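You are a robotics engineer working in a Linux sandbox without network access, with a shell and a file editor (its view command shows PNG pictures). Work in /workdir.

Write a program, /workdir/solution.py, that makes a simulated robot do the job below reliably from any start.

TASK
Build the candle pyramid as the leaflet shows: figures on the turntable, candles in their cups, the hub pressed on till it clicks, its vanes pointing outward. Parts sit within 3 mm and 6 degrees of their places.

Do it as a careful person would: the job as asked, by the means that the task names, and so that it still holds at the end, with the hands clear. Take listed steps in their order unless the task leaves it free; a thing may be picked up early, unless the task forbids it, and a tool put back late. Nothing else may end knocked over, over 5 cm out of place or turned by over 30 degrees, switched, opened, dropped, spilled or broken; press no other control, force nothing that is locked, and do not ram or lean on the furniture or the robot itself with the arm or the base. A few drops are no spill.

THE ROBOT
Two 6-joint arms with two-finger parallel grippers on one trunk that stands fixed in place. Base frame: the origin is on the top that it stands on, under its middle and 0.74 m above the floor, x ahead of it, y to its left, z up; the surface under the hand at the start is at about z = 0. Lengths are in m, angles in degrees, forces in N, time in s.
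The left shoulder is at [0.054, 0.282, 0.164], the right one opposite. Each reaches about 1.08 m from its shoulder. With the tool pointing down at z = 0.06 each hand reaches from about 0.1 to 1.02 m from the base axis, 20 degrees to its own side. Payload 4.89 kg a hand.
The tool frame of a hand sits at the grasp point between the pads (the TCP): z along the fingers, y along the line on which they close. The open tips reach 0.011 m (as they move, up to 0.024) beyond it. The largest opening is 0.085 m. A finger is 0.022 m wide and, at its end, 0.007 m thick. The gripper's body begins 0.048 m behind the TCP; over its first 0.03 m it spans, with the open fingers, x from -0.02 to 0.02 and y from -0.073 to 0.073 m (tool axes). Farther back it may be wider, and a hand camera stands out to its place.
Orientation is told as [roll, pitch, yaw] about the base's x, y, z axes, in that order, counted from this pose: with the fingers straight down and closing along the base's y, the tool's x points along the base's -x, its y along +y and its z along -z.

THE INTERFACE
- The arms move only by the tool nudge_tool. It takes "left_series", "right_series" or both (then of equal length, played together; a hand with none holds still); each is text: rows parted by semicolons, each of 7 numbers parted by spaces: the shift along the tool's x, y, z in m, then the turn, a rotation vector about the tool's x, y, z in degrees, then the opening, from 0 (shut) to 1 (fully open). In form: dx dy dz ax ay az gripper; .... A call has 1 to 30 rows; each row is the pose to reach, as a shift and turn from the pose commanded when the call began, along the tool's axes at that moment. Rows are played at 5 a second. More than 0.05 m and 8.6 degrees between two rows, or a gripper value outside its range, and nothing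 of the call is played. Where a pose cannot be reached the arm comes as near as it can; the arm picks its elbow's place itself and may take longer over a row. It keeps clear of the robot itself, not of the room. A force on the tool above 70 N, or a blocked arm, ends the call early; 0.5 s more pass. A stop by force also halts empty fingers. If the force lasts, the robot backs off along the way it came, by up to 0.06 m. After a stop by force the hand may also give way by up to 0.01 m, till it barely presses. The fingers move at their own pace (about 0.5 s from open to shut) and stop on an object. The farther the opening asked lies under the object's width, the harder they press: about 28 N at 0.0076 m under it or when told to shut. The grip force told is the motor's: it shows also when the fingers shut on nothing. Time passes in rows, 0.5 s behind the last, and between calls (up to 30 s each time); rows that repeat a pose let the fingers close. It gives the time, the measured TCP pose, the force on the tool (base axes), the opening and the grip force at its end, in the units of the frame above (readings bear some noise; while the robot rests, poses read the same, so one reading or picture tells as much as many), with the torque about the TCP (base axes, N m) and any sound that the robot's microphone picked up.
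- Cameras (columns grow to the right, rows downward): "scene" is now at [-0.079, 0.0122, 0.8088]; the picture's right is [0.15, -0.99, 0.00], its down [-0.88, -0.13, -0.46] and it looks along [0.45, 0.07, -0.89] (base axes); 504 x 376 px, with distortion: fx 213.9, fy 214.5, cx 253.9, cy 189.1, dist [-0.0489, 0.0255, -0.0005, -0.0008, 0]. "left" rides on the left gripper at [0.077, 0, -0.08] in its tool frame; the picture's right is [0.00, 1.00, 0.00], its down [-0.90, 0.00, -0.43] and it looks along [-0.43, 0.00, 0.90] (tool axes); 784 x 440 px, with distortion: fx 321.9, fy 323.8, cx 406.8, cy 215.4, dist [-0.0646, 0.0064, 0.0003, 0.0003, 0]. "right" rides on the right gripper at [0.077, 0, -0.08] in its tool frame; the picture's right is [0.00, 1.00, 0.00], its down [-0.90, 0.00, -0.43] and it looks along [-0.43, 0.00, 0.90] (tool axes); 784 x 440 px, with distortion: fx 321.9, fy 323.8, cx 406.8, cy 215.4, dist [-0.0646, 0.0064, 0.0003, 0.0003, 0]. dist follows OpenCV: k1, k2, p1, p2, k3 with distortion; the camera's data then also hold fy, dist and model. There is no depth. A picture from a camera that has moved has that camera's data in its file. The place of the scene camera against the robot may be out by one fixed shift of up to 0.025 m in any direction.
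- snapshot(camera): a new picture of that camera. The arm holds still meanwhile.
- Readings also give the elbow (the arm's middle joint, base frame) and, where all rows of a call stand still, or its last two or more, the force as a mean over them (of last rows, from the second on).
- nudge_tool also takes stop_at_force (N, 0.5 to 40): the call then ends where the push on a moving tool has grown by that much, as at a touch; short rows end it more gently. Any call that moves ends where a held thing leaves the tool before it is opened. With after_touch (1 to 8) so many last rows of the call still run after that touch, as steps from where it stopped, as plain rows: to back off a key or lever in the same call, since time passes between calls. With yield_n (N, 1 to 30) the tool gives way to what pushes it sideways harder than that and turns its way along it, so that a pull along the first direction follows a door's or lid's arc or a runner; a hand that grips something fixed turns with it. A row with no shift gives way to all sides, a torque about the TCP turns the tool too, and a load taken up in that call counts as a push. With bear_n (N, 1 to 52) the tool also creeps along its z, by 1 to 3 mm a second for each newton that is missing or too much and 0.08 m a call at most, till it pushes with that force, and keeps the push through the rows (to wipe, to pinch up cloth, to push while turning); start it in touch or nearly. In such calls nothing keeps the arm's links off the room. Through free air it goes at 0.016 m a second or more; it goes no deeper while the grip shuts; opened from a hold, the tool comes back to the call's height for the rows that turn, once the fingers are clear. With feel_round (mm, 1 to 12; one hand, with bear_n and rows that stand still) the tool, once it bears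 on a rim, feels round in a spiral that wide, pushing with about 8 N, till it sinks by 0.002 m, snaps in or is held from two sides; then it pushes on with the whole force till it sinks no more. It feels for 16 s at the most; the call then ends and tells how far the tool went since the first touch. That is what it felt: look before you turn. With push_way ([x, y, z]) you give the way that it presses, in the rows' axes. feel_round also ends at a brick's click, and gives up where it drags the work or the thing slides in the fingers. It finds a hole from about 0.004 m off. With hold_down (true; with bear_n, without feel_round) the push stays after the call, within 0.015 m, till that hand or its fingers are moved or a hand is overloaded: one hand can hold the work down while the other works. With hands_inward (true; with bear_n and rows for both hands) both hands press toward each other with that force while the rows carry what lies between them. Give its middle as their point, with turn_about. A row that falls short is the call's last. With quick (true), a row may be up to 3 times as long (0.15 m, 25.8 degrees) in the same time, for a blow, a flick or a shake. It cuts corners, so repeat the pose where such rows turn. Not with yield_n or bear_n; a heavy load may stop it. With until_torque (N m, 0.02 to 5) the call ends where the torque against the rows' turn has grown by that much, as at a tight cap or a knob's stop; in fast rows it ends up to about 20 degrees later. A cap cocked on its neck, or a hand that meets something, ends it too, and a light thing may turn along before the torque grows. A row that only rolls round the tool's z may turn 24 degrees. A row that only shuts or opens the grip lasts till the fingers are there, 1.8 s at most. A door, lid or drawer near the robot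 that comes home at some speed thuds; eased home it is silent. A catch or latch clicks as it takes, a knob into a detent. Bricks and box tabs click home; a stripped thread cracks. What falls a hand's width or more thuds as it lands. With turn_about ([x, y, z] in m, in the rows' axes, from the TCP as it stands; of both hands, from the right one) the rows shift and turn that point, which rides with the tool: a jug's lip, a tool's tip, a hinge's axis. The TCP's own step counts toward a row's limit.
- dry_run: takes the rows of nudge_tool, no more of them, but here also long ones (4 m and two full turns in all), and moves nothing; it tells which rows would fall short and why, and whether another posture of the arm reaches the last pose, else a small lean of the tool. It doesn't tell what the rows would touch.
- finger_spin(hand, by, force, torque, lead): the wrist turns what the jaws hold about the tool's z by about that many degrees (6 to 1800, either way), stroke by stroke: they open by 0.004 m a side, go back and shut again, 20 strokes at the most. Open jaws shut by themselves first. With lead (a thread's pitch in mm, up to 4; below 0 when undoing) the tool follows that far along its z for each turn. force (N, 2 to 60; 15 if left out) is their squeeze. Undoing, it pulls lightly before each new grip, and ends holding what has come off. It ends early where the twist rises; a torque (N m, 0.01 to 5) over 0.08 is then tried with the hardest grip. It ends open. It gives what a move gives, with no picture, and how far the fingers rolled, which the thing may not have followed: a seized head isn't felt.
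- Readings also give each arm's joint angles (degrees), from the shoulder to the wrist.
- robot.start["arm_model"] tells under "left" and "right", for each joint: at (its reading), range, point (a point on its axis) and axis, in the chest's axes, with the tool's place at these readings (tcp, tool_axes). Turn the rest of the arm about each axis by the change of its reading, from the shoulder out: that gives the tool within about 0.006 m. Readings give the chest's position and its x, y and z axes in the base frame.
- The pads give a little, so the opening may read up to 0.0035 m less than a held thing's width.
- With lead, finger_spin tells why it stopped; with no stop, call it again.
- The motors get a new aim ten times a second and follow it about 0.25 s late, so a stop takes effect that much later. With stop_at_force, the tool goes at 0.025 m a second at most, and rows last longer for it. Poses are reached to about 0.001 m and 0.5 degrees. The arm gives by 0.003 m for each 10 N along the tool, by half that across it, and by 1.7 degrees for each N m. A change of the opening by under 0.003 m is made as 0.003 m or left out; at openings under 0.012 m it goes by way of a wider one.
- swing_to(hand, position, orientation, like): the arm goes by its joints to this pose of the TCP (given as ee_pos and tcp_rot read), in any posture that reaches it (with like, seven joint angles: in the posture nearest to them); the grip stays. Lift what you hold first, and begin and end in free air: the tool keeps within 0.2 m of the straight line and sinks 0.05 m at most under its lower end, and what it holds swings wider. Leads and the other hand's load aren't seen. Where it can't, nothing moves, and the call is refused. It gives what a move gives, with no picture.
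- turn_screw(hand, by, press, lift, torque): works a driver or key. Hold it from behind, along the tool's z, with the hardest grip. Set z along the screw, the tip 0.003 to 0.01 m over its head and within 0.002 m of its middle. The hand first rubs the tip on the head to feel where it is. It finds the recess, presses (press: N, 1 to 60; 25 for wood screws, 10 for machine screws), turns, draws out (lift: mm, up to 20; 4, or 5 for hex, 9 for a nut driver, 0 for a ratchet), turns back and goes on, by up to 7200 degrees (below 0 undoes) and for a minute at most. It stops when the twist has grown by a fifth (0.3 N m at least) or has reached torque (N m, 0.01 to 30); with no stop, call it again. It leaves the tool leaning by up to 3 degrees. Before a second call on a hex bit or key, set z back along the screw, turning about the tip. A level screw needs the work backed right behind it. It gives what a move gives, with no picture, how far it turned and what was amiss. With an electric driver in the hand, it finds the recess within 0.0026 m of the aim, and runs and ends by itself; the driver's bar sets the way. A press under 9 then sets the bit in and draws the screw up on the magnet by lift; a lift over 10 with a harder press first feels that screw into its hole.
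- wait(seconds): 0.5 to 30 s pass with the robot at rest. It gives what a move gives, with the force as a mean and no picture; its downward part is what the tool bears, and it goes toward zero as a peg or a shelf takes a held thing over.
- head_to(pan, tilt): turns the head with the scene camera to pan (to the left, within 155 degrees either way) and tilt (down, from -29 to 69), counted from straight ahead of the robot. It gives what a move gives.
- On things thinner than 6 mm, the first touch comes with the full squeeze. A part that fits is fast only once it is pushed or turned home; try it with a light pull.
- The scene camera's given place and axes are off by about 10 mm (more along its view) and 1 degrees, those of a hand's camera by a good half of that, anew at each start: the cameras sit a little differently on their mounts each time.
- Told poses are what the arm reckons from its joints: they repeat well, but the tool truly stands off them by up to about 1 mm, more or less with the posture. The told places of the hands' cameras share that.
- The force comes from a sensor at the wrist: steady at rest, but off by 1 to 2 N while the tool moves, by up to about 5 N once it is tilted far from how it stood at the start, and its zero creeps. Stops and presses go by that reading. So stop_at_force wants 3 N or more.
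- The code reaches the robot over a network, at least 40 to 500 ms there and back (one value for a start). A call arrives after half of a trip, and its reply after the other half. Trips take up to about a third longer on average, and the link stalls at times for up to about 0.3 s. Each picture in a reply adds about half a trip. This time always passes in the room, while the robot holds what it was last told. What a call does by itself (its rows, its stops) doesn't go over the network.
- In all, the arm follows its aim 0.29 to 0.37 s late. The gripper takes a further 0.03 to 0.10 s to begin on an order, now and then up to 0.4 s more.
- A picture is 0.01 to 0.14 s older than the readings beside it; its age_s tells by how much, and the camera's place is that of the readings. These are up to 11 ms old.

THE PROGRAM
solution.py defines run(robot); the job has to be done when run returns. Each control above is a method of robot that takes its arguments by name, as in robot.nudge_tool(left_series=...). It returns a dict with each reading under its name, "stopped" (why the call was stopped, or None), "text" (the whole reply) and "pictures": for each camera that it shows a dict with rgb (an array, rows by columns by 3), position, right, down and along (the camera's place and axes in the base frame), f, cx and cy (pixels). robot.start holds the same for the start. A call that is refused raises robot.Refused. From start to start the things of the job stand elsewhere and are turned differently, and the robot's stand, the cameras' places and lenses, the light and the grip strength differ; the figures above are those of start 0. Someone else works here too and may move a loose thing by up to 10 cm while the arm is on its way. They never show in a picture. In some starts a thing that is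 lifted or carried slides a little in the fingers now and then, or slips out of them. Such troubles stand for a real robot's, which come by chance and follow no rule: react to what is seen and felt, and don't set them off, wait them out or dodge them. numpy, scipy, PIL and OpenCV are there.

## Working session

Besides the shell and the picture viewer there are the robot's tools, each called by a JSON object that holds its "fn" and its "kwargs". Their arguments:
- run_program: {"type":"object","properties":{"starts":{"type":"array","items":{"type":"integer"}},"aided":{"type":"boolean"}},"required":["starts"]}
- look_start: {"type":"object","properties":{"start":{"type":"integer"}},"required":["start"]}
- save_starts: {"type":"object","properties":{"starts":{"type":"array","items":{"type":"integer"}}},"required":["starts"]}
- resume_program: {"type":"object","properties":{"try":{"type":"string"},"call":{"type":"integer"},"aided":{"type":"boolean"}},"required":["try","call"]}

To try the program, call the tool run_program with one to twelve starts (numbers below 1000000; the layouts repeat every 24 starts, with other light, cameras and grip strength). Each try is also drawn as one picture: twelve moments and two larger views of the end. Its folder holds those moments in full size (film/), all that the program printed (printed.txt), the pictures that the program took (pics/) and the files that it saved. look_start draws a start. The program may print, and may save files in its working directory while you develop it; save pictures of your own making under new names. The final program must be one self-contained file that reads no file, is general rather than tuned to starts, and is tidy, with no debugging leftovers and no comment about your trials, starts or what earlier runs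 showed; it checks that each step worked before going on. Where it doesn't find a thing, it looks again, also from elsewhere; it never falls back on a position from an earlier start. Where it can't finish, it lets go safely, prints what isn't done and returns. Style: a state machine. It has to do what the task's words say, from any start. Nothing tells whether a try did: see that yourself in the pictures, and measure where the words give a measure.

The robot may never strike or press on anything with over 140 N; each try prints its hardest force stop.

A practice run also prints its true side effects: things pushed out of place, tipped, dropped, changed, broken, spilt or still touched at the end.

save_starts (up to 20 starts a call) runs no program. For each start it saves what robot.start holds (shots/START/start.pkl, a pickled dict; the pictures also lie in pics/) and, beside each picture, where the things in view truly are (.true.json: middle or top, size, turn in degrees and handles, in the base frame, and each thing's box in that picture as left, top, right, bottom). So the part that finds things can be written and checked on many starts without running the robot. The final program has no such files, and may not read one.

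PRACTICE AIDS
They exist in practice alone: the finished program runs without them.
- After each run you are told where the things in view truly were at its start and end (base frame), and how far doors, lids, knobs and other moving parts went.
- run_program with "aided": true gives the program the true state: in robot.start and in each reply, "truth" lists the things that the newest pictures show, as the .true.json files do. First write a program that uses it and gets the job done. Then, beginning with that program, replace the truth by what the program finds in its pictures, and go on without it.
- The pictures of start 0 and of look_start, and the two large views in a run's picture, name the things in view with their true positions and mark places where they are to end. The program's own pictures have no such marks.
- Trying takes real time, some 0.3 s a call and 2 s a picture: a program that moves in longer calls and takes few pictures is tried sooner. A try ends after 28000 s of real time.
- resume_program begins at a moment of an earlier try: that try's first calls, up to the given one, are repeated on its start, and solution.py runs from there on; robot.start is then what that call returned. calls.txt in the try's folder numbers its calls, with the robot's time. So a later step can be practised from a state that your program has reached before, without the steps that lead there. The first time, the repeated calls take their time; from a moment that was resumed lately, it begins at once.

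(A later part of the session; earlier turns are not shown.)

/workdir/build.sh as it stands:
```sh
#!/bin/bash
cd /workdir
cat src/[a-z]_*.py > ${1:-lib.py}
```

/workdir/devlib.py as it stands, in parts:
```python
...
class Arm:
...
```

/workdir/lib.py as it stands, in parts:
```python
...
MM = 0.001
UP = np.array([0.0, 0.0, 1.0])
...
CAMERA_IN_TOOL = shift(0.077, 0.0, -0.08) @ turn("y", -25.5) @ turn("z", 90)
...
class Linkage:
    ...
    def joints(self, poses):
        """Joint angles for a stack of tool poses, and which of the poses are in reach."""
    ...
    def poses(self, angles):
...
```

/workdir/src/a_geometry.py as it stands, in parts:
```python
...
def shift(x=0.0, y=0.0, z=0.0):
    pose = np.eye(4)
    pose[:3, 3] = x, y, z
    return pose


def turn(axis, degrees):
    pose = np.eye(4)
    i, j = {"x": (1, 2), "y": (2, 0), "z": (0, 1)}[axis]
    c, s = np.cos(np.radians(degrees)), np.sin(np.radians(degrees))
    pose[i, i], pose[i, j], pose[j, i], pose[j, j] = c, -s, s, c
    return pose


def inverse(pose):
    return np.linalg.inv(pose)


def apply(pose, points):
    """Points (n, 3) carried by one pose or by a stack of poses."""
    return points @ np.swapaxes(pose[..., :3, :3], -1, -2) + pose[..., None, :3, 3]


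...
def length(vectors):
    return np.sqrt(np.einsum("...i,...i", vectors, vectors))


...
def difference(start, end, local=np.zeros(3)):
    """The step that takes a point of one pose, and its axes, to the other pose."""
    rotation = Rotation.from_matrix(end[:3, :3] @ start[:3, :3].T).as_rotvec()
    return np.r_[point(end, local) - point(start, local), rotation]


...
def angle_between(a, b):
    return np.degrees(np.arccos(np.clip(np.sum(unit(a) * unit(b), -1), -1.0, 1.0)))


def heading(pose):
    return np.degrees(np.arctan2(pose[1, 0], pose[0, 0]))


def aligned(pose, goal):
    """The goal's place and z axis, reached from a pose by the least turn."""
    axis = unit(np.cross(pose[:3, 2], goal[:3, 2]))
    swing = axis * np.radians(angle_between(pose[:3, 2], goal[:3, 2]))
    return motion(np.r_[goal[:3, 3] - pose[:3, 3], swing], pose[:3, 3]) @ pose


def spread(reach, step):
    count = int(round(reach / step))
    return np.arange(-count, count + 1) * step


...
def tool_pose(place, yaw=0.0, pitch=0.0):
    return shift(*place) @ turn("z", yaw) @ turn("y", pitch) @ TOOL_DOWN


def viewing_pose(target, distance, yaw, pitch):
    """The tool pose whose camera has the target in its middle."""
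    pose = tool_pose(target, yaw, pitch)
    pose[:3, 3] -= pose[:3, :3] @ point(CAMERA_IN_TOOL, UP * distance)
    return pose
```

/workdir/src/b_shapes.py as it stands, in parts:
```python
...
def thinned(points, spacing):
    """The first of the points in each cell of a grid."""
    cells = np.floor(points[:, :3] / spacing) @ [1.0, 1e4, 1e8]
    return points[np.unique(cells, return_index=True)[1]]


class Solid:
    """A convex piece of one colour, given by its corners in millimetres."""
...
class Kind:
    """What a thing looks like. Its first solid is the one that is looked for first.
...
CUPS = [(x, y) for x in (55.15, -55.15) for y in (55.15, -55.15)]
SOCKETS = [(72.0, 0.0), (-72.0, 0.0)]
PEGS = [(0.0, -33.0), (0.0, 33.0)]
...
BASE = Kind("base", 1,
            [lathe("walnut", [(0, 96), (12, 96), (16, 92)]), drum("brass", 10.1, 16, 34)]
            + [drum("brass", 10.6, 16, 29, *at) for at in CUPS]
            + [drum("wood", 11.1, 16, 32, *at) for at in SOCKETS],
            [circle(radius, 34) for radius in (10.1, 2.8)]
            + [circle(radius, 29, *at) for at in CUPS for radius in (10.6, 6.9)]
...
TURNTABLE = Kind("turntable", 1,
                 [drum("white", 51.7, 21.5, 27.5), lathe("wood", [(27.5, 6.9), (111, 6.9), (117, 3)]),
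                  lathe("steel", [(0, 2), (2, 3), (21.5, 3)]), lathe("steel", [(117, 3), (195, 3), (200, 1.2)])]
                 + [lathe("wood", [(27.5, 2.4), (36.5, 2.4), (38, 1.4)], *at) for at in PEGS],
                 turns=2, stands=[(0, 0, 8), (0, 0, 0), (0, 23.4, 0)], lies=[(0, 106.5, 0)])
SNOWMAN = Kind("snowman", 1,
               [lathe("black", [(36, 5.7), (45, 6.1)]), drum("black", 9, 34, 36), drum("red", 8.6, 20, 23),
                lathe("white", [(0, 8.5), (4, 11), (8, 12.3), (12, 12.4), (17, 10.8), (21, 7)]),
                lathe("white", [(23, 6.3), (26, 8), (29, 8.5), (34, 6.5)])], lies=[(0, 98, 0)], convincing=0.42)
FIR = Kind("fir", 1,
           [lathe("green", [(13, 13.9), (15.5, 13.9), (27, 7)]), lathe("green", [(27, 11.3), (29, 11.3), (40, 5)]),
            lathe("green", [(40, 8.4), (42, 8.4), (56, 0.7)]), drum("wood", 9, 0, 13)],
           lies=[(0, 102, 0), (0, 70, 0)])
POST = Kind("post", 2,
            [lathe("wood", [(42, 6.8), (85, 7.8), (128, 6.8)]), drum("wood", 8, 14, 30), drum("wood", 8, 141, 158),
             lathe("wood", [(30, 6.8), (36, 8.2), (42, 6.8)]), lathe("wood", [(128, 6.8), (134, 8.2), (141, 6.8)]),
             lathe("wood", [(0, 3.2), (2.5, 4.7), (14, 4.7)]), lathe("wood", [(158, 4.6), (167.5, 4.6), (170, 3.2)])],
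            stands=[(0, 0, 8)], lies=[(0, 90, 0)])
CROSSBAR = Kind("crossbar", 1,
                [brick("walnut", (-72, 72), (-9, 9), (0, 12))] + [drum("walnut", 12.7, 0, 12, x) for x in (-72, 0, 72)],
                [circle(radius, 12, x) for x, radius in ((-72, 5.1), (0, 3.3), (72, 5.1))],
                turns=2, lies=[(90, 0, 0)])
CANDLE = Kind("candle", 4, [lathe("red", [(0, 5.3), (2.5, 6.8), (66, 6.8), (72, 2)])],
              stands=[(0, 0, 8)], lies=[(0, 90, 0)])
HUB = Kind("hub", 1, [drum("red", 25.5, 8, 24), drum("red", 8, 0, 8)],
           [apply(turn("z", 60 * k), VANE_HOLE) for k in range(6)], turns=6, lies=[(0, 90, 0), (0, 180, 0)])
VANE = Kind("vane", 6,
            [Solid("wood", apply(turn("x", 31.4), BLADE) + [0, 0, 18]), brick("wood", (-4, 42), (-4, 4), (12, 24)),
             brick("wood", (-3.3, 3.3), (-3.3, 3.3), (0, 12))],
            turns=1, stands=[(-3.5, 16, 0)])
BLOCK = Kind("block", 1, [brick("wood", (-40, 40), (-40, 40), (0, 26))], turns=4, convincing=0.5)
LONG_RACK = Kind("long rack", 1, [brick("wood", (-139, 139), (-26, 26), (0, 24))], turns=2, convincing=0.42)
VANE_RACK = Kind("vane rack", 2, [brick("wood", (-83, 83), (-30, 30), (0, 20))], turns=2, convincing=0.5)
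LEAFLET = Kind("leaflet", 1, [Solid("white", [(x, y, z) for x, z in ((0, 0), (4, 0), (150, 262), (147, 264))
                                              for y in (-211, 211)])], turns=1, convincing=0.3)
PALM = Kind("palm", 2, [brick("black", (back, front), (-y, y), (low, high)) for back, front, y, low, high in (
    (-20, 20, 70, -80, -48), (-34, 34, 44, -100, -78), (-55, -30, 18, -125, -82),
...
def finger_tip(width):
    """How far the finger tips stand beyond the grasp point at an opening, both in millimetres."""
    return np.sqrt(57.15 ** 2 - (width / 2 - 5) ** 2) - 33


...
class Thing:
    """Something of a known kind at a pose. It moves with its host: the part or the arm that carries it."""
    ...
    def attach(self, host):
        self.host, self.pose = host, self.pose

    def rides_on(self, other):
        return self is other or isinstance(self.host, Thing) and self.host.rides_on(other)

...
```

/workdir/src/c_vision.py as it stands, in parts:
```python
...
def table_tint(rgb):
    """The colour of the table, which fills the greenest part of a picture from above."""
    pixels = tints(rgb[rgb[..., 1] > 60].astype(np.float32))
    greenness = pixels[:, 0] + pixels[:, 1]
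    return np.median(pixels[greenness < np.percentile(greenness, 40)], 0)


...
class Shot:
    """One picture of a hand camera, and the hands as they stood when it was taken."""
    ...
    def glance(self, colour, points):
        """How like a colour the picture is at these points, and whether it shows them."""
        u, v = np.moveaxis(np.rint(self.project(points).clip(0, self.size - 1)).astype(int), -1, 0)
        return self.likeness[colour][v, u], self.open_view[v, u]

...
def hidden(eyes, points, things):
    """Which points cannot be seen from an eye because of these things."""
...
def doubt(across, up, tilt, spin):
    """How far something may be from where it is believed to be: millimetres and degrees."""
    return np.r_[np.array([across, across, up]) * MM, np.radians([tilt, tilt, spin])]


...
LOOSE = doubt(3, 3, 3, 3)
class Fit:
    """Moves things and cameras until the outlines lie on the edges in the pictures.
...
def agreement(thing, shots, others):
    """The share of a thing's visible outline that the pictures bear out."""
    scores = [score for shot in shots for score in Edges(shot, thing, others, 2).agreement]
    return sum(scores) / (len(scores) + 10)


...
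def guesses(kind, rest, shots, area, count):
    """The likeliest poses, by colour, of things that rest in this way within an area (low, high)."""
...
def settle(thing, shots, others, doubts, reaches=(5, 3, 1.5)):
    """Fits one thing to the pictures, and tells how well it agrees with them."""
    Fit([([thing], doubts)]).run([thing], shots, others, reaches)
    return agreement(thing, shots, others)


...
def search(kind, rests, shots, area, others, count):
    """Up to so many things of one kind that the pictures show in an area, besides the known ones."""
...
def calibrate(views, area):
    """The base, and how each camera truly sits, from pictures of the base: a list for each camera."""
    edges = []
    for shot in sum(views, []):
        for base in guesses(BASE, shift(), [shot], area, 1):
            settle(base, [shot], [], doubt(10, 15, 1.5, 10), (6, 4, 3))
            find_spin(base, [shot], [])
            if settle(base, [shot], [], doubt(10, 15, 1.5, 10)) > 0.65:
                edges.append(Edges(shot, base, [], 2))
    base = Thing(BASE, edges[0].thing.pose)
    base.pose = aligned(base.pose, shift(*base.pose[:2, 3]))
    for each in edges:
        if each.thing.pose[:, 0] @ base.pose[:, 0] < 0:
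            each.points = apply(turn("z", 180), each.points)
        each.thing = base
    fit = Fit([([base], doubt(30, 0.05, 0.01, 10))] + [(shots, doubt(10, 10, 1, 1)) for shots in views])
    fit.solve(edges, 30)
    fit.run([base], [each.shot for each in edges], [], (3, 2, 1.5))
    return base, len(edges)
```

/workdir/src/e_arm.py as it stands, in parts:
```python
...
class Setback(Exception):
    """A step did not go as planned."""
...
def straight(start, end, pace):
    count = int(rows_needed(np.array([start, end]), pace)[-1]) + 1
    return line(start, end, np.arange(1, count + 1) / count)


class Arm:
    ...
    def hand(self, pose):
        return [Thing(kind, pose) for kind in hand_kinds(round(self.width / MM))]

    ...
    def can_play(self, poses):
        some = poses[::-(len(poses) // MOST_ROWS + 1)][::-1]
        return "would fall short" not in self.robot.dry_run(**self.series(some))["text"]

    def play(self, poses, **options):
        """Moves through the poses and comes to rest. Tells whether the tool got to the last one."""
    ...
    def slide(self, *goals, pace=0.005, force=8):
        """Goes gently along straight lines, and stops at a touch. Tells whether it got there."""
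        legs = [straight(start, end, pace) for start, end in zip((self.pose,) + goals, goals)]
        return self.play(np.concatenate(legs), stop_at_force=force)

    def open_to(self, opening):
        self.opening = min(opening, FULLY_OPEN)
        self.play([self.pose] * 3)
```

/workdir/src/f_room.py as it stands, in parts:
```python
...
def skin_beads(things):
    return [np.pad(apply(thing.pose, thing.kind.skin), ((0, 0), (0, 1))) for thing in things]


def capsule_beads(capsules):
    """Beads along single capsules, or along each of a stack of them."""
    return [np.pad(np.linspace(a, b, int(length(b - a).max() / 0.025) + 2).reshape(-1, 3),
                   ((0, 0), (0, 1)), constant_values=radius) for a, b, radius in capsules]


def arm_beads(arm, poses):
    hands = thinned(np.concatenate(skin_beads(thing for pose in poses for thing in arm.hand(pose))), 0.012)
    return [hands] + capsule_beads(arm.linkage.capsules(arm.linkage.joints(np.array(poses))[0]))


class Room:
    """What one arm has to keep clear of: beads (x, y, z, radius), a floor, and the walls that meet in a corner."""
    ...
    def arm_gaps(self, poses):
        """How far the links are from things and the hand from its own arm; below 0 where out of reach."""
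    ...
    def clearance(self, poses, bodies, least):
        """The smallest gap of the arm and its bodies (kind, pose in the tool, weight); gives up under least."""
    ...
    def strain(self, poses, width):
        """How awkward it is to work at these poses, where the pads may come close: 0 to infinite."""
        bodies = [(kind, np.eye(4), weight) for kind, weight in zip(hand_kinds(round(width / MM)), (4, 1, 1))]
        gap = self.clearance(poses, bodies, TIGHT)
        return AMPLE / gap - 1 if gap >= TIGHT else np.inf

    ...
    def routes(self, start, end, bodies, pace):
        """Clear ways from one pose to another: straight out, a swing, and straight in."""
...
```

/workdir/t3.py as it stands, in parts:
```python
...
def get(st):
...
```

```bash
cd /workdir && python3 - <<'E'
p='src/b_shapes.py'; s=open(p).read()
s=s.replace('''PALM = Kind(''','''PROP = Kind("leaflet's prop", 1, [Solid("white", [(x, y, z) for x, z in ((0, 0), (195, 0), (115, 200))
                                                  for y in (-211, 211)])])
PALM = Kind(''')
open(p,'w').write(s)
p='src/c_vision.py'; s=open(p).read()
s=s.replace('''    base = Thing(BASE, edges[0].thing.pose)
''','''    if any(sum(each.shot in shots for each in edges) < 3 for shots in views):
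        return None
    base = Thing(BASE, edges[0].thing.pose)
''')
s=s.replace("    return base, len(edges)\n",'''    return base


def table_area(shots):
    """The nearest right and the farthest left corner of the table."""
    grid = np.stack(np.meshgrid(np.arange(-0.2, 1.1, 0.005), np.arange(-1.0, 1.0, 0.005), 0.0), -1)[:, :, 0]
    votes = sum(np.prod(shot.glance("table", grid), 0) > 0.5 for shot in shots)
    top = cv2.morphologyEx((votes > 0).astype(np.uint8), cv2.MORPH_OPEN, np.ones((7, 7)))
    return np.percentile(grid[top > 0, :2], (0.5, 99.5), axis=0)
''')
s=s.rstrip('\n')+'\n\n\n'
open(p,'w').write(s.lstrip('\n'))
E
cat > src/g_cell.py <<'E'
# ---------------------------------------------------------------- the work cell

SURE_TABLE = np.array([[-0.06, -0.55], [0.7, 0.53]])
TALLEST_THING = 0.26
SOUGHT = (LEAFLET, TURNTABLE, HUB, CANDLE, POST, LONG_RACK, VANE_RACK, BLOCK, CROSSBAR, FIR, SNOWMAN, VANE)
BASE_VIEWS = ((0.42, 100, 0), (0.38, 170, 5), (0.4, 80, -15), (0.38, -20, 20))


class Cell:
    """Both arms and what is known of the table; moves the arms about and takes pictures."""

    def __init__(self, robot):
        self.arms = [Arm(robot, "right"), Arm(robot, "left")]
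        self.things = []
        self.area, self.floor = SURE_TABLE, TALLEST_THING

    def other(self, arm):
        return self.arms[arm is self.arms[0]]

    def all(self, kind):
        return [thing for thing in self.things if thing.kind is kind]

    def forget(self, lost):
        self.things = [thing for thing in self.things if not thing.rides_on(lost)]

    def room(self, arm, without=None, other_poses=()):
        other = self.other(arm)
        things = [thing for thing in self.things if thing.host is not arm and thing is not without]
        things += [Thing(PROP, leaflet.pose) for leaflet in self.all(LEAFLET)]
        robot = np.concatenate(arm_beads(other, [other.pose, *other_poses]) + capsule_beads(MAST))
        beads = np.concatenate(skin_beads(things) + [robot + [0, 0, 0, SELF_MARGIN]])
        return Room(arm.linkage, beads, self.floor, self.area[1])

    def travel(self, arm, goals, least=ENOUGH, onward=lambda goal: []):
        """Takes an arm to the first of the goals that it can get to and go on from. Tells whether there was one."""
        room = self.room(arm)
        load = [thing for thing in self.things if thing.host is arm]
        bodies = [(thing.kind, thing.local, 1) for thing in arm.hand(np.eye(4)) + load]
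        free = (goal for goal in goals if room.clearance([goal], bodies, least) >= least)
        for goal in itertools.islice(free, 10):
            for route in itertools.islice(room.routes(arm.pose, goal, bodies, 0.025 if load else 0.04), 3):
                if arm.can_play(route + onward(goal)):
                    if not arm.play(route):
                        raise Setback(f"the {arm.side} arm was held up: {arm.reply['stopped']}")
                    return True
        return False

    def rise(self, arm):
        """Takes an arm straight up, as far as it goes toward its resting height."""
        self.travel(arm, [shift(z=height - arm.pose[2, 3]) @ arm.pose for height in (0.6, 0.52, 0.44)], TIGHT)

    def park(self, arm):
        goals = [tool_pose(np.array([x, y, z]) * arm.linkage.mirror)
                 for z in (0.58, 0.45) for x, y in ((0.45, -0.35), (0.48, -0.24), (0.55, -0.15))]
        if min(length(goal[:3, 3] - arm.pose[:3, 3]) for goal in goals[:2]) > 0.02:
            self.travel(arm, goals)

    def look(self, arm):
        picture = arm.picture()
        if arm.table is None:
            arm.table = table_tint(picture["rgb"])
        return Shot(picture, arm.mount, arm.table, [thing for each in self.arms for thing in each.hand(each.pose)])

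    def view(self, arm, target, distance, yaw, pitch):
        """A list of one picture of a place from about this distance and side, or of none."""
        changes = sorted(itertools.product((1.0, 1.2, 1.45), spread(160, 20), spread(45, 15)),
                         key=lambda change: np.abs(change) @ [5, 1 / 40, 1 / 15])
        yaw *= arm.linkage.mirror[1]
        goals = (viewing_pose(target, distance * farther, yaw + aside, pitch + lean) for farther, aside, lean in changes)
        return [self.look(arm)] if self.travel(arm, goals) else []

    def survey(self):
        """Looks the table over with each camera, calibrates them on the base and notes what stands where."""
        views = []
        for arm in self.arms:
            arm.mount = np.eye(4)
            arm.play(straight(arm.pose, shift(z=max(0.0, self.floor + 0.08 - arm.pose[2, 3])) @ arm.pose, 0.04))
        for arm in self.arms:
            other = self.other(arm)
            if views or other.pose[1, 3] < 0.24:
                self.park(other)
            else:
                self.rise(other)
            shots = []
            for x, y, yaw, pitch in ((0.36, -0.1, 0, 22), (0.36, -0.36, 0, 22), (0.22, 0.15, 75, 0)):
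                shots += self.view(arm, np.array([x, y, 0.0]) * arm.linkage.mirror, 0.5, yaw, pitch)
            for base in self.all(BASE) or guesses(BASE, shift(), shots, self.area, 1):
                for side in BASE_VIEWS:
                    shots += self.view(arm, base.middle, *side)
            views.append(shots)
            base = calibrate(views, self.area)
            if base is None:
                raise Setback("the base is not seen well enough")
            arm.mount = inverse(shots[0].told) @ shots[0].pose
            self.things = [base] + search(TURNTABLE, TURNTABLE.stands, sum(views, []), self.area, [base], 1)
        self.area = table_area(sum(views, []))
        return sum(views, [])

    def missing(self, kinds):
        return [kind for kind in kinds if len(self.all(kind)) < kind.count]

    def take_stock(self, kinds, shots, fallen):
        for kind in self.missing(kinds):
            rests = kind.stands + kind.lies * fallen
            self.things += search(kind, rests, shots, self.area, self.things, kind.count - len(self.all(kind)))

    def seek(self, kinds, near, shots=()):
        """Looks for missing things from ever more places, beginning near one. Tells whether all were found."""
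        shots = list(shots)
        spots = [np.r_[self.area[0] + np.ptp(self.area, axis=0) * share, 0.0]
                 for share in itertools.product((0.27, 0.73), (0.13, 0.38, 0.62, 0.87))]
        spots = [near] * 3 + sorted(spots, key=lambda spot: length(spot - near)) * 2
        for count, spot in enumerate(spots):
            if not self.missing(kinds):
                break
            arm = self.arms[int(spot[1] > 0)]
            self.park(self.other(arm))
            arm.open_to(FULLY_OPEN)
            shots += self.view(arm, spot, 0.36, *((0, 20), (110, 0), (-110, 5))[count % 3])
            if len(shots) > 1:
                self.take_stock(kinds, shots, True)
        return not self.missing(kinds)

    def watch(self, worker, part, seat, poses):
        """Brings the other hand's camera to where it sees a part and its seat from the side."""
        watcher = self.other(worker)
        skins = [np.concatenate(skin_beads(things))[:, :3]
                 for things in ([part], [thing for thing in self.things if thing is not part])]
        marks = [thinned(skin[length(skin - place) < 0.045], 0.008)
                 for skin, place in zip(skins, (part.pose[:3, 3], seat[:3, 3]))]
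        screens = [thing for thing in self.things if thing.kind in (POST, LEAFLET, VANE, CANDLE) and thing is not part]
        screens += worker.hand(worker.pose)
        target = seat[:3, 3] + 0.02 * UP

        def merit(option):
            distance, yaw, pitch = option
            eye = (viewing_pose(target, *option) @ CAMERA_IN_TOOL)[:3, 3]
            seen = np.prod([1.02 - hidden(eye, points, screens).mean() for points in marks])
            across = abs(np.sin(np.radians(yaw - heading(worker.pose))))
            return np.sqrt(seen) * (0.3 + across) * np.sin(np.radians(25 - pitch)) / distance

        room = self.room(watcher, other_poses=poses)
        options = list(itertools.product((0.22, 0.26, 0.31, 0.37), range(0, 360, 15), (-40, -28, -15, 0)))
        free = room.arm_gaps(np.array([viewing_pose(target, *option) for option in options])) > ENOUGH
        ranked = (viewing_pose(target, *option) for option in sorted(itertools.compress(options, free), key=merit)[::-1])
        if watcher.opening < FULLY_OPEN:
            watcher.open_to(FULLY_OPEN)
        return self.travel(watcher, (goal for goal in ranked if room.strain([goal], FULLY_OPEN) < 0.5))


E
cat > src/h_steps.py <<'E'
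# ---------------------------------------------------------------- the steps of the leaflet

# Ways to grip each part, the better one first: the point between the pads, the width there and how
# far the finger tips pass it (millimetres), and the best lean of the tool against the part (degrees).
GRIPS = {
    TURNTABLE: [((0, 0, 172), 6, 10, -15), ((0, 0, 95), 14, 10, -45)],
    SNOWMAN: [((0, 0, 11), 25, 5, -30), ((0, 0, 31), 18, 8, -30)],
    FIR: [((0, 0, 14.5), 28, 6, -30), ((0, 0, 28), 22.6, 6, -30)],
    POST: [((0, 0, 149), 16, 18, -15), ((0, 0, 85), 15.6, -2, -45)],
    CROSSBAR: [((0, 0, 9), 25.4, 6, 0), ((0, 0, 9), 25.4, 4, 0)],
    CANDLE: [((0, 0, 50), 13.6, 14, -30), ((0, 0, 45), 13.6, -2, -45)],
    HUB: [((0, 0, 16), 51, 8, -15)],
    VANE: [((17, 0, 18), 8, 3, -15)],
}
LEANS = range(-60, 61, 15)
PICK_SPARE, RELEASE_SPARE = 0.022, 0.009
STANDOFF, HOVER = 0.07, 0.025


def backed_off(pose, *distances):
    return [pose @ shift(z=-distance) for distance in distances]


def raised(pose, *heights):
    return [shift(z=height) @ pose for height in heights]


def spins(count):
    return [turn("z", 360 * k / count) for k in range(count)]


class Grasp:
    """A way to take a part: the arm, the tool's pose in the part's frame, and how awkward it all is."""

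    def __init__(self, arm, tool, width, cost):
        self.arm, self.tool, self.width, self.cost = arm, tool, width, cost


class Step:
    """A kind of part, the kind that takes it, its seat there (millimetres), how deep it goes in and the push needed."""

    def __init__(self, kind, host, place, depth, angle=0, push=0):
        self.kind, self.host, self.depth, self.push = kind, host, depth * MM, push
        self.local = turn("z", angle) @ shift(*np.array(place) * MM)
        self.part, self.tries = None, 0

    def seat(self, cell):
        return cell.all(self.host)[0].pose @ self.local

    def seat_for(self, cell, pose):
        """That one of the alike poses on the seat which is nearest to a pose."""
        seat = self.seat(cell)
        if not self.kind.turns:
            return aligned(pose, seat)
        return max((seat @ spin for spin in spins(self.kind.turns)), key=lambda each: each[:3, 0] @ pose[:3, 0])

    def working_poses(self, tool):
        return backed_off(tool, 0.0, 0.03, STANDOFF) + raised(tool, self.depth + HOVER)

    def placing_cost(self, room, tool, width):
        """Leaning toward the watching arm, or turning the own camera to its line, costs extra."""
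        sideways = 0.4 * abs(tool[1, 0]) + max(0.0, -tool[1, 2] * room.linkage.mirror[1])
        return room.strain(self.working_poses(tool), width + RELEASE_SPARE) + sideways

    def grasps(self, cell, part):
        """Ways to take a part so that it can be put on its seat, the easiest first."""
        turns = spins({VANE: 1, CROSSBAR: 2}.get(part.kind, 24))
        stride = len(turns) // (part.kind.turns or len(turns))
        rooms = {arm: cell.room(arm, without=part) for arm in cell.arms}
        options = [(1.5 * rank + abs(lean - grip[3]) / 25 + 0.6 * back + (part.pose[1, 3] * arm.linkage.mirror[1] > 0),
                    arm, grip, lean, back)
                   for arm in cell.arms for rank, grip in enumerate(GRIPS[part.kind]) for lean in LEANS
                   for back in range(1 + (part.kind is VANE))]
        found = []
        for cost, arm, (at, width, depth, _), lean, back in sorted(options, key=lambda option: option[0]):
            if any(grasp.cost < cost for grasp in found):
                break
            tool = tool_pose(np.array(at) * MM, 180 * back, lean) @ shift(z=(depth - finger_tip(width)) * MM)
            if min(solid.distance(apply(inverse(tool), part.kind.skin)).min() for solid in PALM.solids) < TIGHT:
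                continue
            placing = [self.placing_cost(rooms[arm], self.seat(cell) @ spin @ tool, width * MM) for spin in turns]
            for index, spin in enumerate(turns):
                total = cost + min(placing[index % stride::stride])
                if total < np.inf:
                    pose = part.pose @ spin @ tool
                    total += rooms[arm].strain(backed_off(pose, 0.0, 0.03, STANDOFF) + raised(pose, 0.04),
                                               width * MM + PICK_SPARE)
                    found.append(Grasp(arm, spin @ tool, width * MM, total + abs(arm.linkage.joints(pose[None])[0][0, 5]) / 20))
        return sorted((grasp for grasp in found if grasp.cost < np.inf), key=lambda grasp: grasp.cost)


def leaflet_steps():
    return ([Step(TURNTABLE, BASE, (0, 0, 16), 18)]
            + [Step(kind, TURNTABLE, (*peg, 27.5), 10.5) for kind, peg in zip((SNOWMAN, FIR), PEGS)]
            + [Step(POST, BASE, (*socket, 16), 16) for socket in SOCKETS]
            + [Step(CROSSBAR, BASE, (0, 0, 174), 42)]
            + [Step(CANDLE, BASE, (*cup, 16), 13) for cup in CUPS]
            + [Step(HUB, TURNTABLE, (0, 0, 184), 16, push=30)]
            + [Step(VANE, HUB, (17.5, 0, 12), 12, angle) for angle in (0, 180, 60, 240, 120, 300)])


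E
cat > src/j_job.py <<'E'
# ---------------------------------------------------------------- the job

MOST_TRIES = 6
CAMERA_PLAY = doubt(1, 1, 0.15, 0.15)
PLAY = {BASE: doubt(1, 0.05, 0.01, 0.5), TURNTABLE: doubt(0.2, 0.3, 1, 8), POST: doubt(0.2, 0.3, 1, 0.01),
        CROSSBAR: doubt(1, 0.3, 0.3, 1), HUB: doubt(0.5, 0.5, 0.5, 8)}


class State(enum.Enum):
    SURVEY = enum.auto()
    CHOOSE = enum.auto()
    SEEK = enum.auto()
    APPROACH = enum.auto()
    GRIP = enum.auto()
    CARRY = enum.auto()
    LINE_UP = enum.auto()
    INSERT = enum.auto()
    RELEASE = enum.auto()
    RECOVER = enum.auto()
    FINISH = enum.auto()
    DONE = enum.auto()


class Job:
    """The state machine. Each state has the method of its name, which returns the next state."""

    def __init__(self, robot):
        self.cell, self.steps = Cell(robot), leaflet_steps()
        self.state = State.SURVEY
        self.step = self.part = self.grasp = self.last_seen = None
        self.misses = 0

    def advance(self):
        try:
            self.state = getattr(self, self.state.name.lower())()
        except Setback as setback:
            print(f"{self.state.name}: {setback}")
            self.state = State.RECOVER

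    @property
    def arm(self):
        return self.grasp.arm

    def survey(self):
        cell = self.cell
        shots = cell.survey()
        cell.take_stock(SOUGHT, shots, False)
        cell.seek(SOUGHT, cell.all(BASE)[0].middle, shots)
        cell.floor = 0.0
        return State.CHOOSE

    def choose(self):
        self.step = next((step for step in self.steps if not step.part), None)
        if not self.step or self.step.tries == MOST_TRIES:
            return State.FINISH
        self.step.tries += 1
        return State.SEEK if self.cell.missing([self.step.kind]) else State.APPROACH

    def seek(self):
        return State.APPROACH if self.cell.seek([self.step.kind], self.last_seen) else State.FINISH

    def approach(self):
        cell = self.cell
        for arm in cell.arms:
            cell.park(arm)
        loose = [thing for thing in cell.all(self.step.kind) if not thing.host]
        for self.part in sorted(loose, key=lambda thing: length(thing.middle - cell.all(BASE)[0].middle)):
            for self.grasp in self.step.grasps(cell, self.part)[:8]:
                tool = self.part.pose @ self.grasp.tool
                self.arm.open_to(self.grasp.width + PICK_SPARE)
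                if cell.travel(self.arm, backed_off(tool, STANDOFF), TIGHT, lambda goal: [tool]):
                    return State.GRIP
        raise Setback(f"there is no way to take the {self.step.kind.name}")

    def grip(self):
        cell, arm, part = self.cell, self.arm, self.part
        for ahead in (0.03, 0.0):
            self.last_seen = part.middle
            shots = [cell.look(arm)]
            if settle(part, shots, cell.things, doubt(4, 0.3, 1, 5), (8, 5, 3, 1.5)) < 0.8 * part.kind.convincing:
                cell.forget(part)
                raise Setback(f"the {part.kind.name} is not where it was")
            if not arm.slide(*backed_off(part.pose @ self.grasp.tool, ahead, 0.0)):
                raise Setback("the fingers met something")
        arm.open_to(0.0)
        if abs(arm.width - self.grasp.width) > 0.004:
            raise Setback(f"the fingers shut to {arm.width / MM:.1f} mm")
        part.attach(arm)
        if not arm.slide(*raised(arm.pose, 0.04)):
            raise Setback("the part does not come away")
        return State.CARRY

    def carry(self):
        cell, arm, step = self.cell, self.arm, self.step
        room, height = cell.room(arm), step.depth + HOVER
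        tools = [step.seat(cell) @ spin @ inverse(self.part.local) for spin in spins(step.kind.turns or 24)]
        costs = [step.placing_cost(room, tool, self.grasp.width) for tool in tools]
        goals = [raised(tools[index], height)[0] for index in np.argsort(costs) if costs[index] < np.inf]
        if not cell.travel(arm, goals, TIGHT, lambda goal: raised(goal, -height)):
            raise Setback("there is no way to the seat")
        if not cell.watch(arm, self.part, step.seat(cell), step.working_poses(*raised(arm.pose, -height))):
            raise Setback("there is no place to watch from")
        self.misses = 0
        return State.LINE_UP

    def measure(self):
        """Fits the part and what takes it to a picture from each hand; gives the part's pose on its seat."""
        cell, part = self.cell, self.part
        shots = [cell.look(arm) for arm in cell.arms]
        host = cell.all(self.step.host)[0]
        guides = [thing for thing in cell.things if host.rides_on(thing)
                  or part.kind is CROSSBAR and thing.kind in (POST, TURNTABLE)]
        freedoms = [([shot], CAMERA_PLAY) for shot in shots] + [([thing], PLAY[thing.kind]) for thing in guides]
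        Fit(freedoms + [([part], LOOSE)]).run(guides + [part], shots, cell.things, (6, 4, 2.5, 1.5, 1.5))
        for thing in guides + [part]:
            if agreement(thing, shots, cell.things) < 0.7 * thing.kind.convincing:
                raise Setback(f"the {thing.kind.name} is not where it should be")
        return self.step.seat_for(cell, part.pose)

    def tool_for(self, pose):
        return pose @ inverse(self.part.local)

    def line_up(self):
        for _ in range(5):
            goal = self.measure() @ shift(z=self.step.depth + 0.003)
            miss = difference(self.part.pose, goal)
            if not self.arm.slide(self.tool_for(shift(z=max(0.0, -miss[2])) @ goal), self.tool_for(goal), force=4):
                raise Setback("the part met something")
            if length(miss[:2]) < 0.0006 and abs(miss[2]) < 0.002 and np.degrees(length(miss[3:])) < 1.5:
                break
        return State.INSERT

    def insert(self):
        step, arm = self.step, self.arm
        start = arm.pose
        arm.slide(self.tool_for(self.part.pose @ shift(z=-step.depth - 0.006)), pace=0.001, force=4)
        if step.push:
            arm.slide(self.tool_for(self.part.pose @ shift(z=-0.03)), pace=0.001, force=step.push)
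        seat = self.measure()
        if (self.part.pose - seat)[2, 3] < 0.0015 or step.push:
            return State.RELEASE
        arm.slide(start)
        self.misses += 1
        if self.misses == 3:
            raise Setback("the part does not go in")
        return State.LINE_UP

    def release(self):
        cell, arm, part = self.cell, self.arm, self.part
        part.attach(cell.all(self.step.host)[0])
        arm.open_to(arm.width + RELEASE_SPARE)
        arm.slide(*backed_off(arm.pose, STANDOFF))
        seat = self.measure()
        self.step.part = part
        return State.CHOOSE

    def recover(self):
        return State.FINISH

    def finish(self):
        for step in self.steps:
            if not step.part:
                print(f"Not done: the {step.kind.name}")
        return State.DONE


def run(robot):
    job = Job(robot)
    while job.state is not State.DONE:
        job.advance()
E
cat > harness.py <<'E'
"""dev wrapper: logs, pickles shots and the job's state"""
import pickle,io,time,glob,os,sys,traceback,json
import numpy as np
def pp(T):
    return f"[{T[0,3]*1e3:.1f} {T[1,3]*1e3:.1f} {T[2,3]*1e3:.1f}] yaw {np.degrees(np.arctan2(T[1,0],T[0,0])):.1f} tilt {np.degrees(np.arccos(np.clip(abs(T[2,2]),0,1))):.1f}"
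def kinds(G): return {v.name:v for v in G.values() if isinstance(v,G['Kind'])}
def dumps(obj,G):
    K=kinds(G); HK={id(k):(w,i) for w in range(86) for i,k in enumerate(G['hand_kinds'](w))}
    class P(pickle.Pickler):
        def persistent_id(s,o):
            if isinstance(o,G['Kind']): return ('hand',)+HK[id(o)] if id(o) in HK else ('kind',o.name)
            if isinstance(o,Proxy): return ('robot',)
            if isinstance(o,G['State']): return ('state',o.name)
            if isinstance(o,type) and G.get(o.__name__) is o and o.__module__==G['Kind'].__module__: return ('class',o.__name__)
    b=io.BytesIO(); P(b).dump(obj); return b.getvalue()
def load(f,G,robot=None):
    K=kinds(G)
    class U(pickle.Unpickler):
        def persistent_load(s,p):
            return {'hand':lambda:G['hand_kinds'](p[1])[p[2]],'kind':lambda:K[p[1]],'robot':lambda:robot,'state':lambda:G['State'][p[1]],'class':lambda:G[p[1]]}[p[0]]()
    return U(open(f,'rb')).load()
class Proxy:
    def __init__(s,r,log): s.r=r; s.start=r.start; s.Refused=r.Refused; s.n=0; s.log=log; s.truth=None
    def __getattr__(s,name):
        def call(**kw):
            t=time.time(); r=getattr(s.r,name)(**kw); s.n+=1; s.last=r
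            if name=='nudge_tool':
                side='left' if 'left_series' in kw else 'right'
                extra={k:v for k,v in r.items() if not k.startswith(('left_','right_','chest','head')) and k not in('t','text','stopped','pictures','truth')}
                s.log(f"    #{s.n} {side[0]} {kw[side+'_series'].count(';')+1}r",{k:v for k,v in kw.items() if 'series' not in k} or '',f"t{r['t']}",r[side+'_ee_pos'],'F',r[side+'_contact_force'],'w',r[side+'_grip_width'],(r['stopped'] or '')[:110],extra or '',f'({time.time()-t:.1f}s)')
            if name=='dry_run' and 'short' in r['text']: s.log(f'    #{s.n} dry',r['text'][:200])
            return r
        return call
def drive(robot,G,resume=None,stop=None):
    f=open('log.txt','w'); t0=time.time()
    def log(*a): print(*a,file=f,flush=True)
    P=Proxy(robot,log); G['print']=lambda *a:(log('PRINT',*a),print(*a)); G['_log']=log
    if resume: job=load(resume,G,P); P.n=int(os.path.basename(resume).split('_')[1])
    else: job=G['Job'](P)
    os.makedirs('d',exist_ok=True)
    look=G['Cell'].look
    def look2(cell,arm):
        s=look(cell,arm); s.n=P.n
        open(f'shot_{P.n:04d}.pkl','wb').write(dumps(dict(picture=P.last['pictures'][arm.side],mount=arm.mount,table=arm.table,hands=s.hands,job=job,side=arm.side,truth=P.last.get('truth')),G))
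        log(f'    #{P.n} look {arm.side[0]}',pp(arm.pose)); return s
    G['Cell'].look=look2
    agree=G['agreement']
    def agree2(thing,shots,others):
        a=agree(thing,shots,others); who=[sys._getframe(i).f_code.co_name for i in (1,2,3)]
        if not {'search','calibrate','best_agreeing','find_spin'}&set(who): log(f'      agree {thing.kind.name} {a:.2f}',pp(thing.pose))
        return a
    G['agreement']=agree2
    measure=G['Job'].measure
    def measure2(job,*a,**k):
        old=job.part.local; seat=measure(job,*a,**k); d=G['difference'](seat,job.part.pose); h=G['difference'](old,job.part.local)
        log('      off seat',np.round(d[:3]*1e3,2),np.round(np.degrees(d[3:]),1),'change',np.round(h[:3]*1e3,1),np.round(np.degrees(h[3:]),1)); return seat
    G['Job'].measure=measure2
    for arm in job.cell.arms: arm.reply={k:v for k,v in arm.reply.items() if k not in('pictures','arm_model')}
    try:
        while job.state.name!='DONE':
            open(f'job_{P.n:04d}_{job.state.name}.pkl','wb').write(dumps(job,G))
            log(f'{job.state.name} #{P.n} {job.step.kind.name if job.step else ""} real {time.time()-t0:.0f} cpu {time.process_time():.0f}')
            if stop and stop(job): break
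            job.advance()
    except Exception:
        log(traceback.format_exc()); print(traceback.format_exc()[-900:])
    print('done',sum(bool(s.part) for s in job.steps),'calls',P.n,f'real {time.time()-t0:.0f} cpu {time.process_time():.0f}')
E
cat > dev.sh <<'E'
#!/bin/bash
# dev.sh [resume-pickle] [stop-expression]
cd /workdir; ./build.sh; ./build.sh solution.py
R=None; [ -n "$1" ] && R="'/workdir/$1'"
cat >> solution.py <<F


def run(robot):
    import sys; sys.path.insert(0,'/workdir')
    import harness; harness.drive(robot,globals(),$R,lambda job:${2:-False})
F
E
chmod +x dev.sh; ./dev.sh; python3 - <<'E'
from dv import *
from t3 import get
for st in (14,5,13,7,9,20):
    V,B,truth=get(st); print(st,table_area(V).ravel(),table_area(V[:7]).ravel())
E
```

```text
14 [-0.08  -0.565  0.73   0.63 ] [-0.08  -0.565  0.73   0.63 ]
5 [-0.08 -0.66  0.73  0.53] [-0.08  -0.66   0.725  0.525]
13 [-0.075 -0.56   0.725  0.63 ] [-0.075 -0.56   0.725  0.63 ]
7 [-0.08  -0.56   0.725  0.63 ] [-0.075  -0.5649  0.725   0.63  ]
9 [-0.08  -0.66   0.73   0.525] [-0.075 -0.66   0.715  0.525]
20 [-0.08  -0.655  0.73   0.53 ] [-0.08  -0.655  0.725  0.53 ]
```

```bash
cd /workdir && cat > plan_test.py <<'E'
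from dv import *
import harness
K=harness.kinds(vars(lib))
class Fake:
    def __init__(s,st): s.start=pickle.load(open(f'shots/{st%24}/start.pkl','rb'))
rows=[0]
def play(self,poses,**o):
    self.pose=poses[-1]; rows[0]+=len(poses); self.reply=dict(self.reply); self.reply[self.side+'_grip_width']=self.opening or getattr(self,'held',0); return True
Arm.play=play; Arm.can_play=lambda s,p:True
def test(st,W,area,verbose=True):
    job=Job(Fake(st)); c=job.cell; c.things=[Thing(K[n],p) for n,p in W]; c.area=area; c.floor=0
    for a in c.arms: a.pose=tool_pose(np.array([0.48,-0.24,0.58])*a.linkage.mirror)
    out=[]; T=time.time()
    for step in job.steps:
        job.step=step; t=time.time(); rows[0]=0
        try:
            job.approach(); t1=time.time()-t; a=job.arm; a.pose=job.part.pose@job.grasp.tool; a.held=job.grasp.width; a.open_to(0); job.part.attach(a); a.pose=shift(z=.04)@a.pose
            job.carry(); w=c.other(a); eye=(w.pose@CAMERA_IN_TOOL)[:3,3]; d=eye-step.seat(c)[:3,3]
            lean=np.degrees(np.arcsin(job.grasp.tool[2,0]))
            out.append(f"{step.kind.name[:4]} {a.side[0]} c{job.grasp.cost:.1f} z{job.grasp.tool[2,3]*1e3:.0f} l{lean:.0f} y{heading(a.pose):.0f} w{length(d)*100:.0f}/{(heading(w.pose)-heading(a.pose))%360:.0f}/{angle_between(d,UP):.0f} {t1:.0f}+{time.time()-t-t1:.0f}s")
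            a.pose=job.tool_for(step.seat_for(c,job.part.pose)); job.part.attach(c.all(step.host)[0]); a.open_to(a.width+RELEASE_SPARE); a.pose=backed_off(a.pose,STANDOFF)[0]
        except Setback as e:
            out.append(f'{step.kind.name} FAIL {e} {time.time()-t:.0f}s')
            loose=[x for x in c.all(step.kind) if not isinstance(x.host,Thing)]
            if not loose: loose=[Thing(step.kind,shift())]; c.things+=loose
            job.part=loose[0]; job.part.attach(c.all(step.host)[0]); job.part.pose=step.seat(c)
            for a in c.arms: a.pose=tool_pose(np.array([0.48,-0.24,0.58])*a.linkage.mirror)
        step.part=job.part
    print(st,f'{time.time()-T:.0f}s',' | '.join(o for o in out if verbose or 'FAIL' in o),flush=True)
if __name__=='__main__':
    for st in map(int,sys.argv[1:]):
        y=0.63 if st in (14,13,7) else 0.53
        test(st,pickle.load(open(f'v/w{st}.pkl','rb')),np.array([[-.08,y-1.19],[.73,y]]))
E
export OMP_NUM_THREADS=1; (timeout 500 python3 plan_test.py 5 > /tmp/a 2>&1 & timeout 500 python3 plan_test.py 20 >/tmp/b 2>&1; wait; cat /tmp/a /tmp/b)
```

```text
5 32s turn l c0.1 z186 l-15 y178 w23/107/61 0+2s | snow r c2.8 z45 l-30 y-167 w23/227/61 1+1s | fir l c0.3 z30 l-30 y-2 w27/227/50 0+1s | post l c0.5 z155 l-15 y28 w27/272/62 0+1s | post l c0.5 z155 l-15 y-47 w32/242/62 0+4s | cros r c1.7 z27 l0 y88 w27/272/62 3+1s | cand r c2.7 z60 l-15 y-167 w27/227/62 2+1s | cand l c0.3 z59 l-30 y13 w27/272/62 0+1s | cand r c1.8 z59 l-30 y178 w23/137/61 1+1s | cand l c0.4 z59 l-30 y-17 w32/302/62 1+1s | hub r c0.2 z28 l-15 y-2 w32/62/62 0+1s | vane r c6.1 z36 l30 y-92 w32/107/62 0+1s | vane r c2.9 z39 l0 y88 w27/257/62 1+1s | vane r c3.4 z39 l0 y-32 w27/77/62 1+1s | vane r c2.2 z38 l-15 y-32 w32/77/62 1+1s | vane r c2.8 z39 l0 y28 w27/302/62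 1+1s | vane FAIL there is no way to take the vane 2s
20 50s turn r c2.9 z184 l-30 y-136 w23/106/61 2+1s | snow r c3.8 z45 l-30 y-151 w23/136/61 2+1s | fir l c0.3 z30 l-30 y-1 w27/226/50 1+1s | post l c0.9 z154 l-30 y29 w27/271/62 1+1s | post l c0.5 z155 l-15 y-31 w27/226/62 0+2s | cros r c1.8 z27 l0 y-91 w27/91/62 12+1s | candle FAIL there is no way to take the candle 9s | cand l c0.3 z59 l-30 y14 w32/286/62 0+1s | cand r c1.8 z59 l-30 y179 w23/136/61 1+1s | cand l c0.3 z59 l-30 y-16 w32/316/62 1+1s | hub r c1.3 z27 l-30 y-16 w32/46/62 1+2s | vane r c3.0 z39 l0 y-151 w27/121/62 0+1s | vane r c2.7 z38 l15 y29 w27/301/62 1+1s | vane r c6.5 z36 l30 y-91 w32/106/62 2+0s | vane r c3.0 z39 l0 y89 w27/256/62 0+1s | vane r c2.6 z39 l0 y-31 w27/76/62 1+1s | vane r c2.9 z39 l0 y149 w27/256/62 0+1s
```

{"fn": "run_program", "kwargs": {"starts": [13], "aided": true}}

```text
start 13: the program ran to its end; ended at 112 s after 57 calls; force stops 0; side effects: none; picture: runs/011_start13/film.png
truly, at the start (base frame, m): pyramid base middle [0.335, 0.022, 0.017], turned -85.0 degrees; turntable middle [0.051, 0.18, 0.093], turned -97.0 degrees; turned fir middle [0.461, 0.169, 0.028], turned -164.0 degrees; snowman middle [0.166, 0.335, 0.023], turned 124.0 degrees; turned post middle [0.38, 0.412, 0.093], turned -97.0 degrees; turned post middle [0.374, 0.367, 0.093], turned -97.0 degrees; small candle middle [0.369, 0.321, 0.044], turned -97.0 degrees; small candle middle [0.363, 0.275, 0.044], turned -97.0 degrees; small candle middle [0.358, 0.23, 0.044], turned -97.0 degrees; small candle middle [0.353, 0.184, 0.044], turned -97.0 degrees; crossbar middle [0.456, -0.317, 0.006], turned -1.0 degrees; fan vane middle [0.29, -0.123, 0.018], turned 0.0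 degrees; fan vane middle [0.29, -0.185, 0.018], turned 0.0 degrees; fan vane middle [0.29, -0.247, 0.018], turned 0.0 degrees; fan vane middle [0.475, -0.121, 0.018], turned 1.0 degrees; fan vane middle [0.477, -0.183, 0.018], turned 1.0 degrees
truly, at the end (base frame, m): pyramid base middle [0.335, 0.022, 0.017], turned -85.0 degrees; turntable middle [0.051, 0.18, 0.093], turned -97.0 degrees; turned fir middle [0.461, 0.169, 0.028], turned -164.0 degrees; snowman middle [0.166, 0.335, 0.023], turned 124.0 degrees; turned post middle [0.38, 0.412, 0.093], turned -97.0 degrees; turned post middle [0.374, 0.367, 0.093], turned -97.0 degrees; small candle middle [0.369, 0.321, 0.044], turned -97.0 degrees; small candle middle [0.363, 0.275, 0.044], turned -97.0 degrees; small candle middle [0.358, 0.23, 0.044], turned -97.0 degrees; small candle middle [0.353, 0.184, 0.044], turned -97.0 degrees; crossbar middle [0.456, -0.317, 0.006], turned -1.0 degrees; fan vane middle [0.29, -0.123, 0.018], turned 0.0 degrees; fan vane middle [0.29, -0.185, 0.018], turned 0.0 degrees; fan vane middle [0.29, -0.247, 0.018], turned 0.0 degrees; fan vane middle [0.475, -0.121, 0.018], turned 1.0 degrees; fan vane middle [0.477, -0.183, 0.018], turned 1.0 degrees
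APPROACH: there is no way to take the turntable
Not done: the turntable
Not done: the snowman
Not done: the fir
Not done: the post
Not done: the post
Not done: the crossbar
Not done: the candle
Not done: the candle
Not done: the candle
Not done: the candle
Not done: the hub
Not done: the vane
Not done: the vane
Not done: the vane
Not done: the vane
Not done: the vane
Not done: the vane
done 0 calls 57 real 105 cpu 36
```

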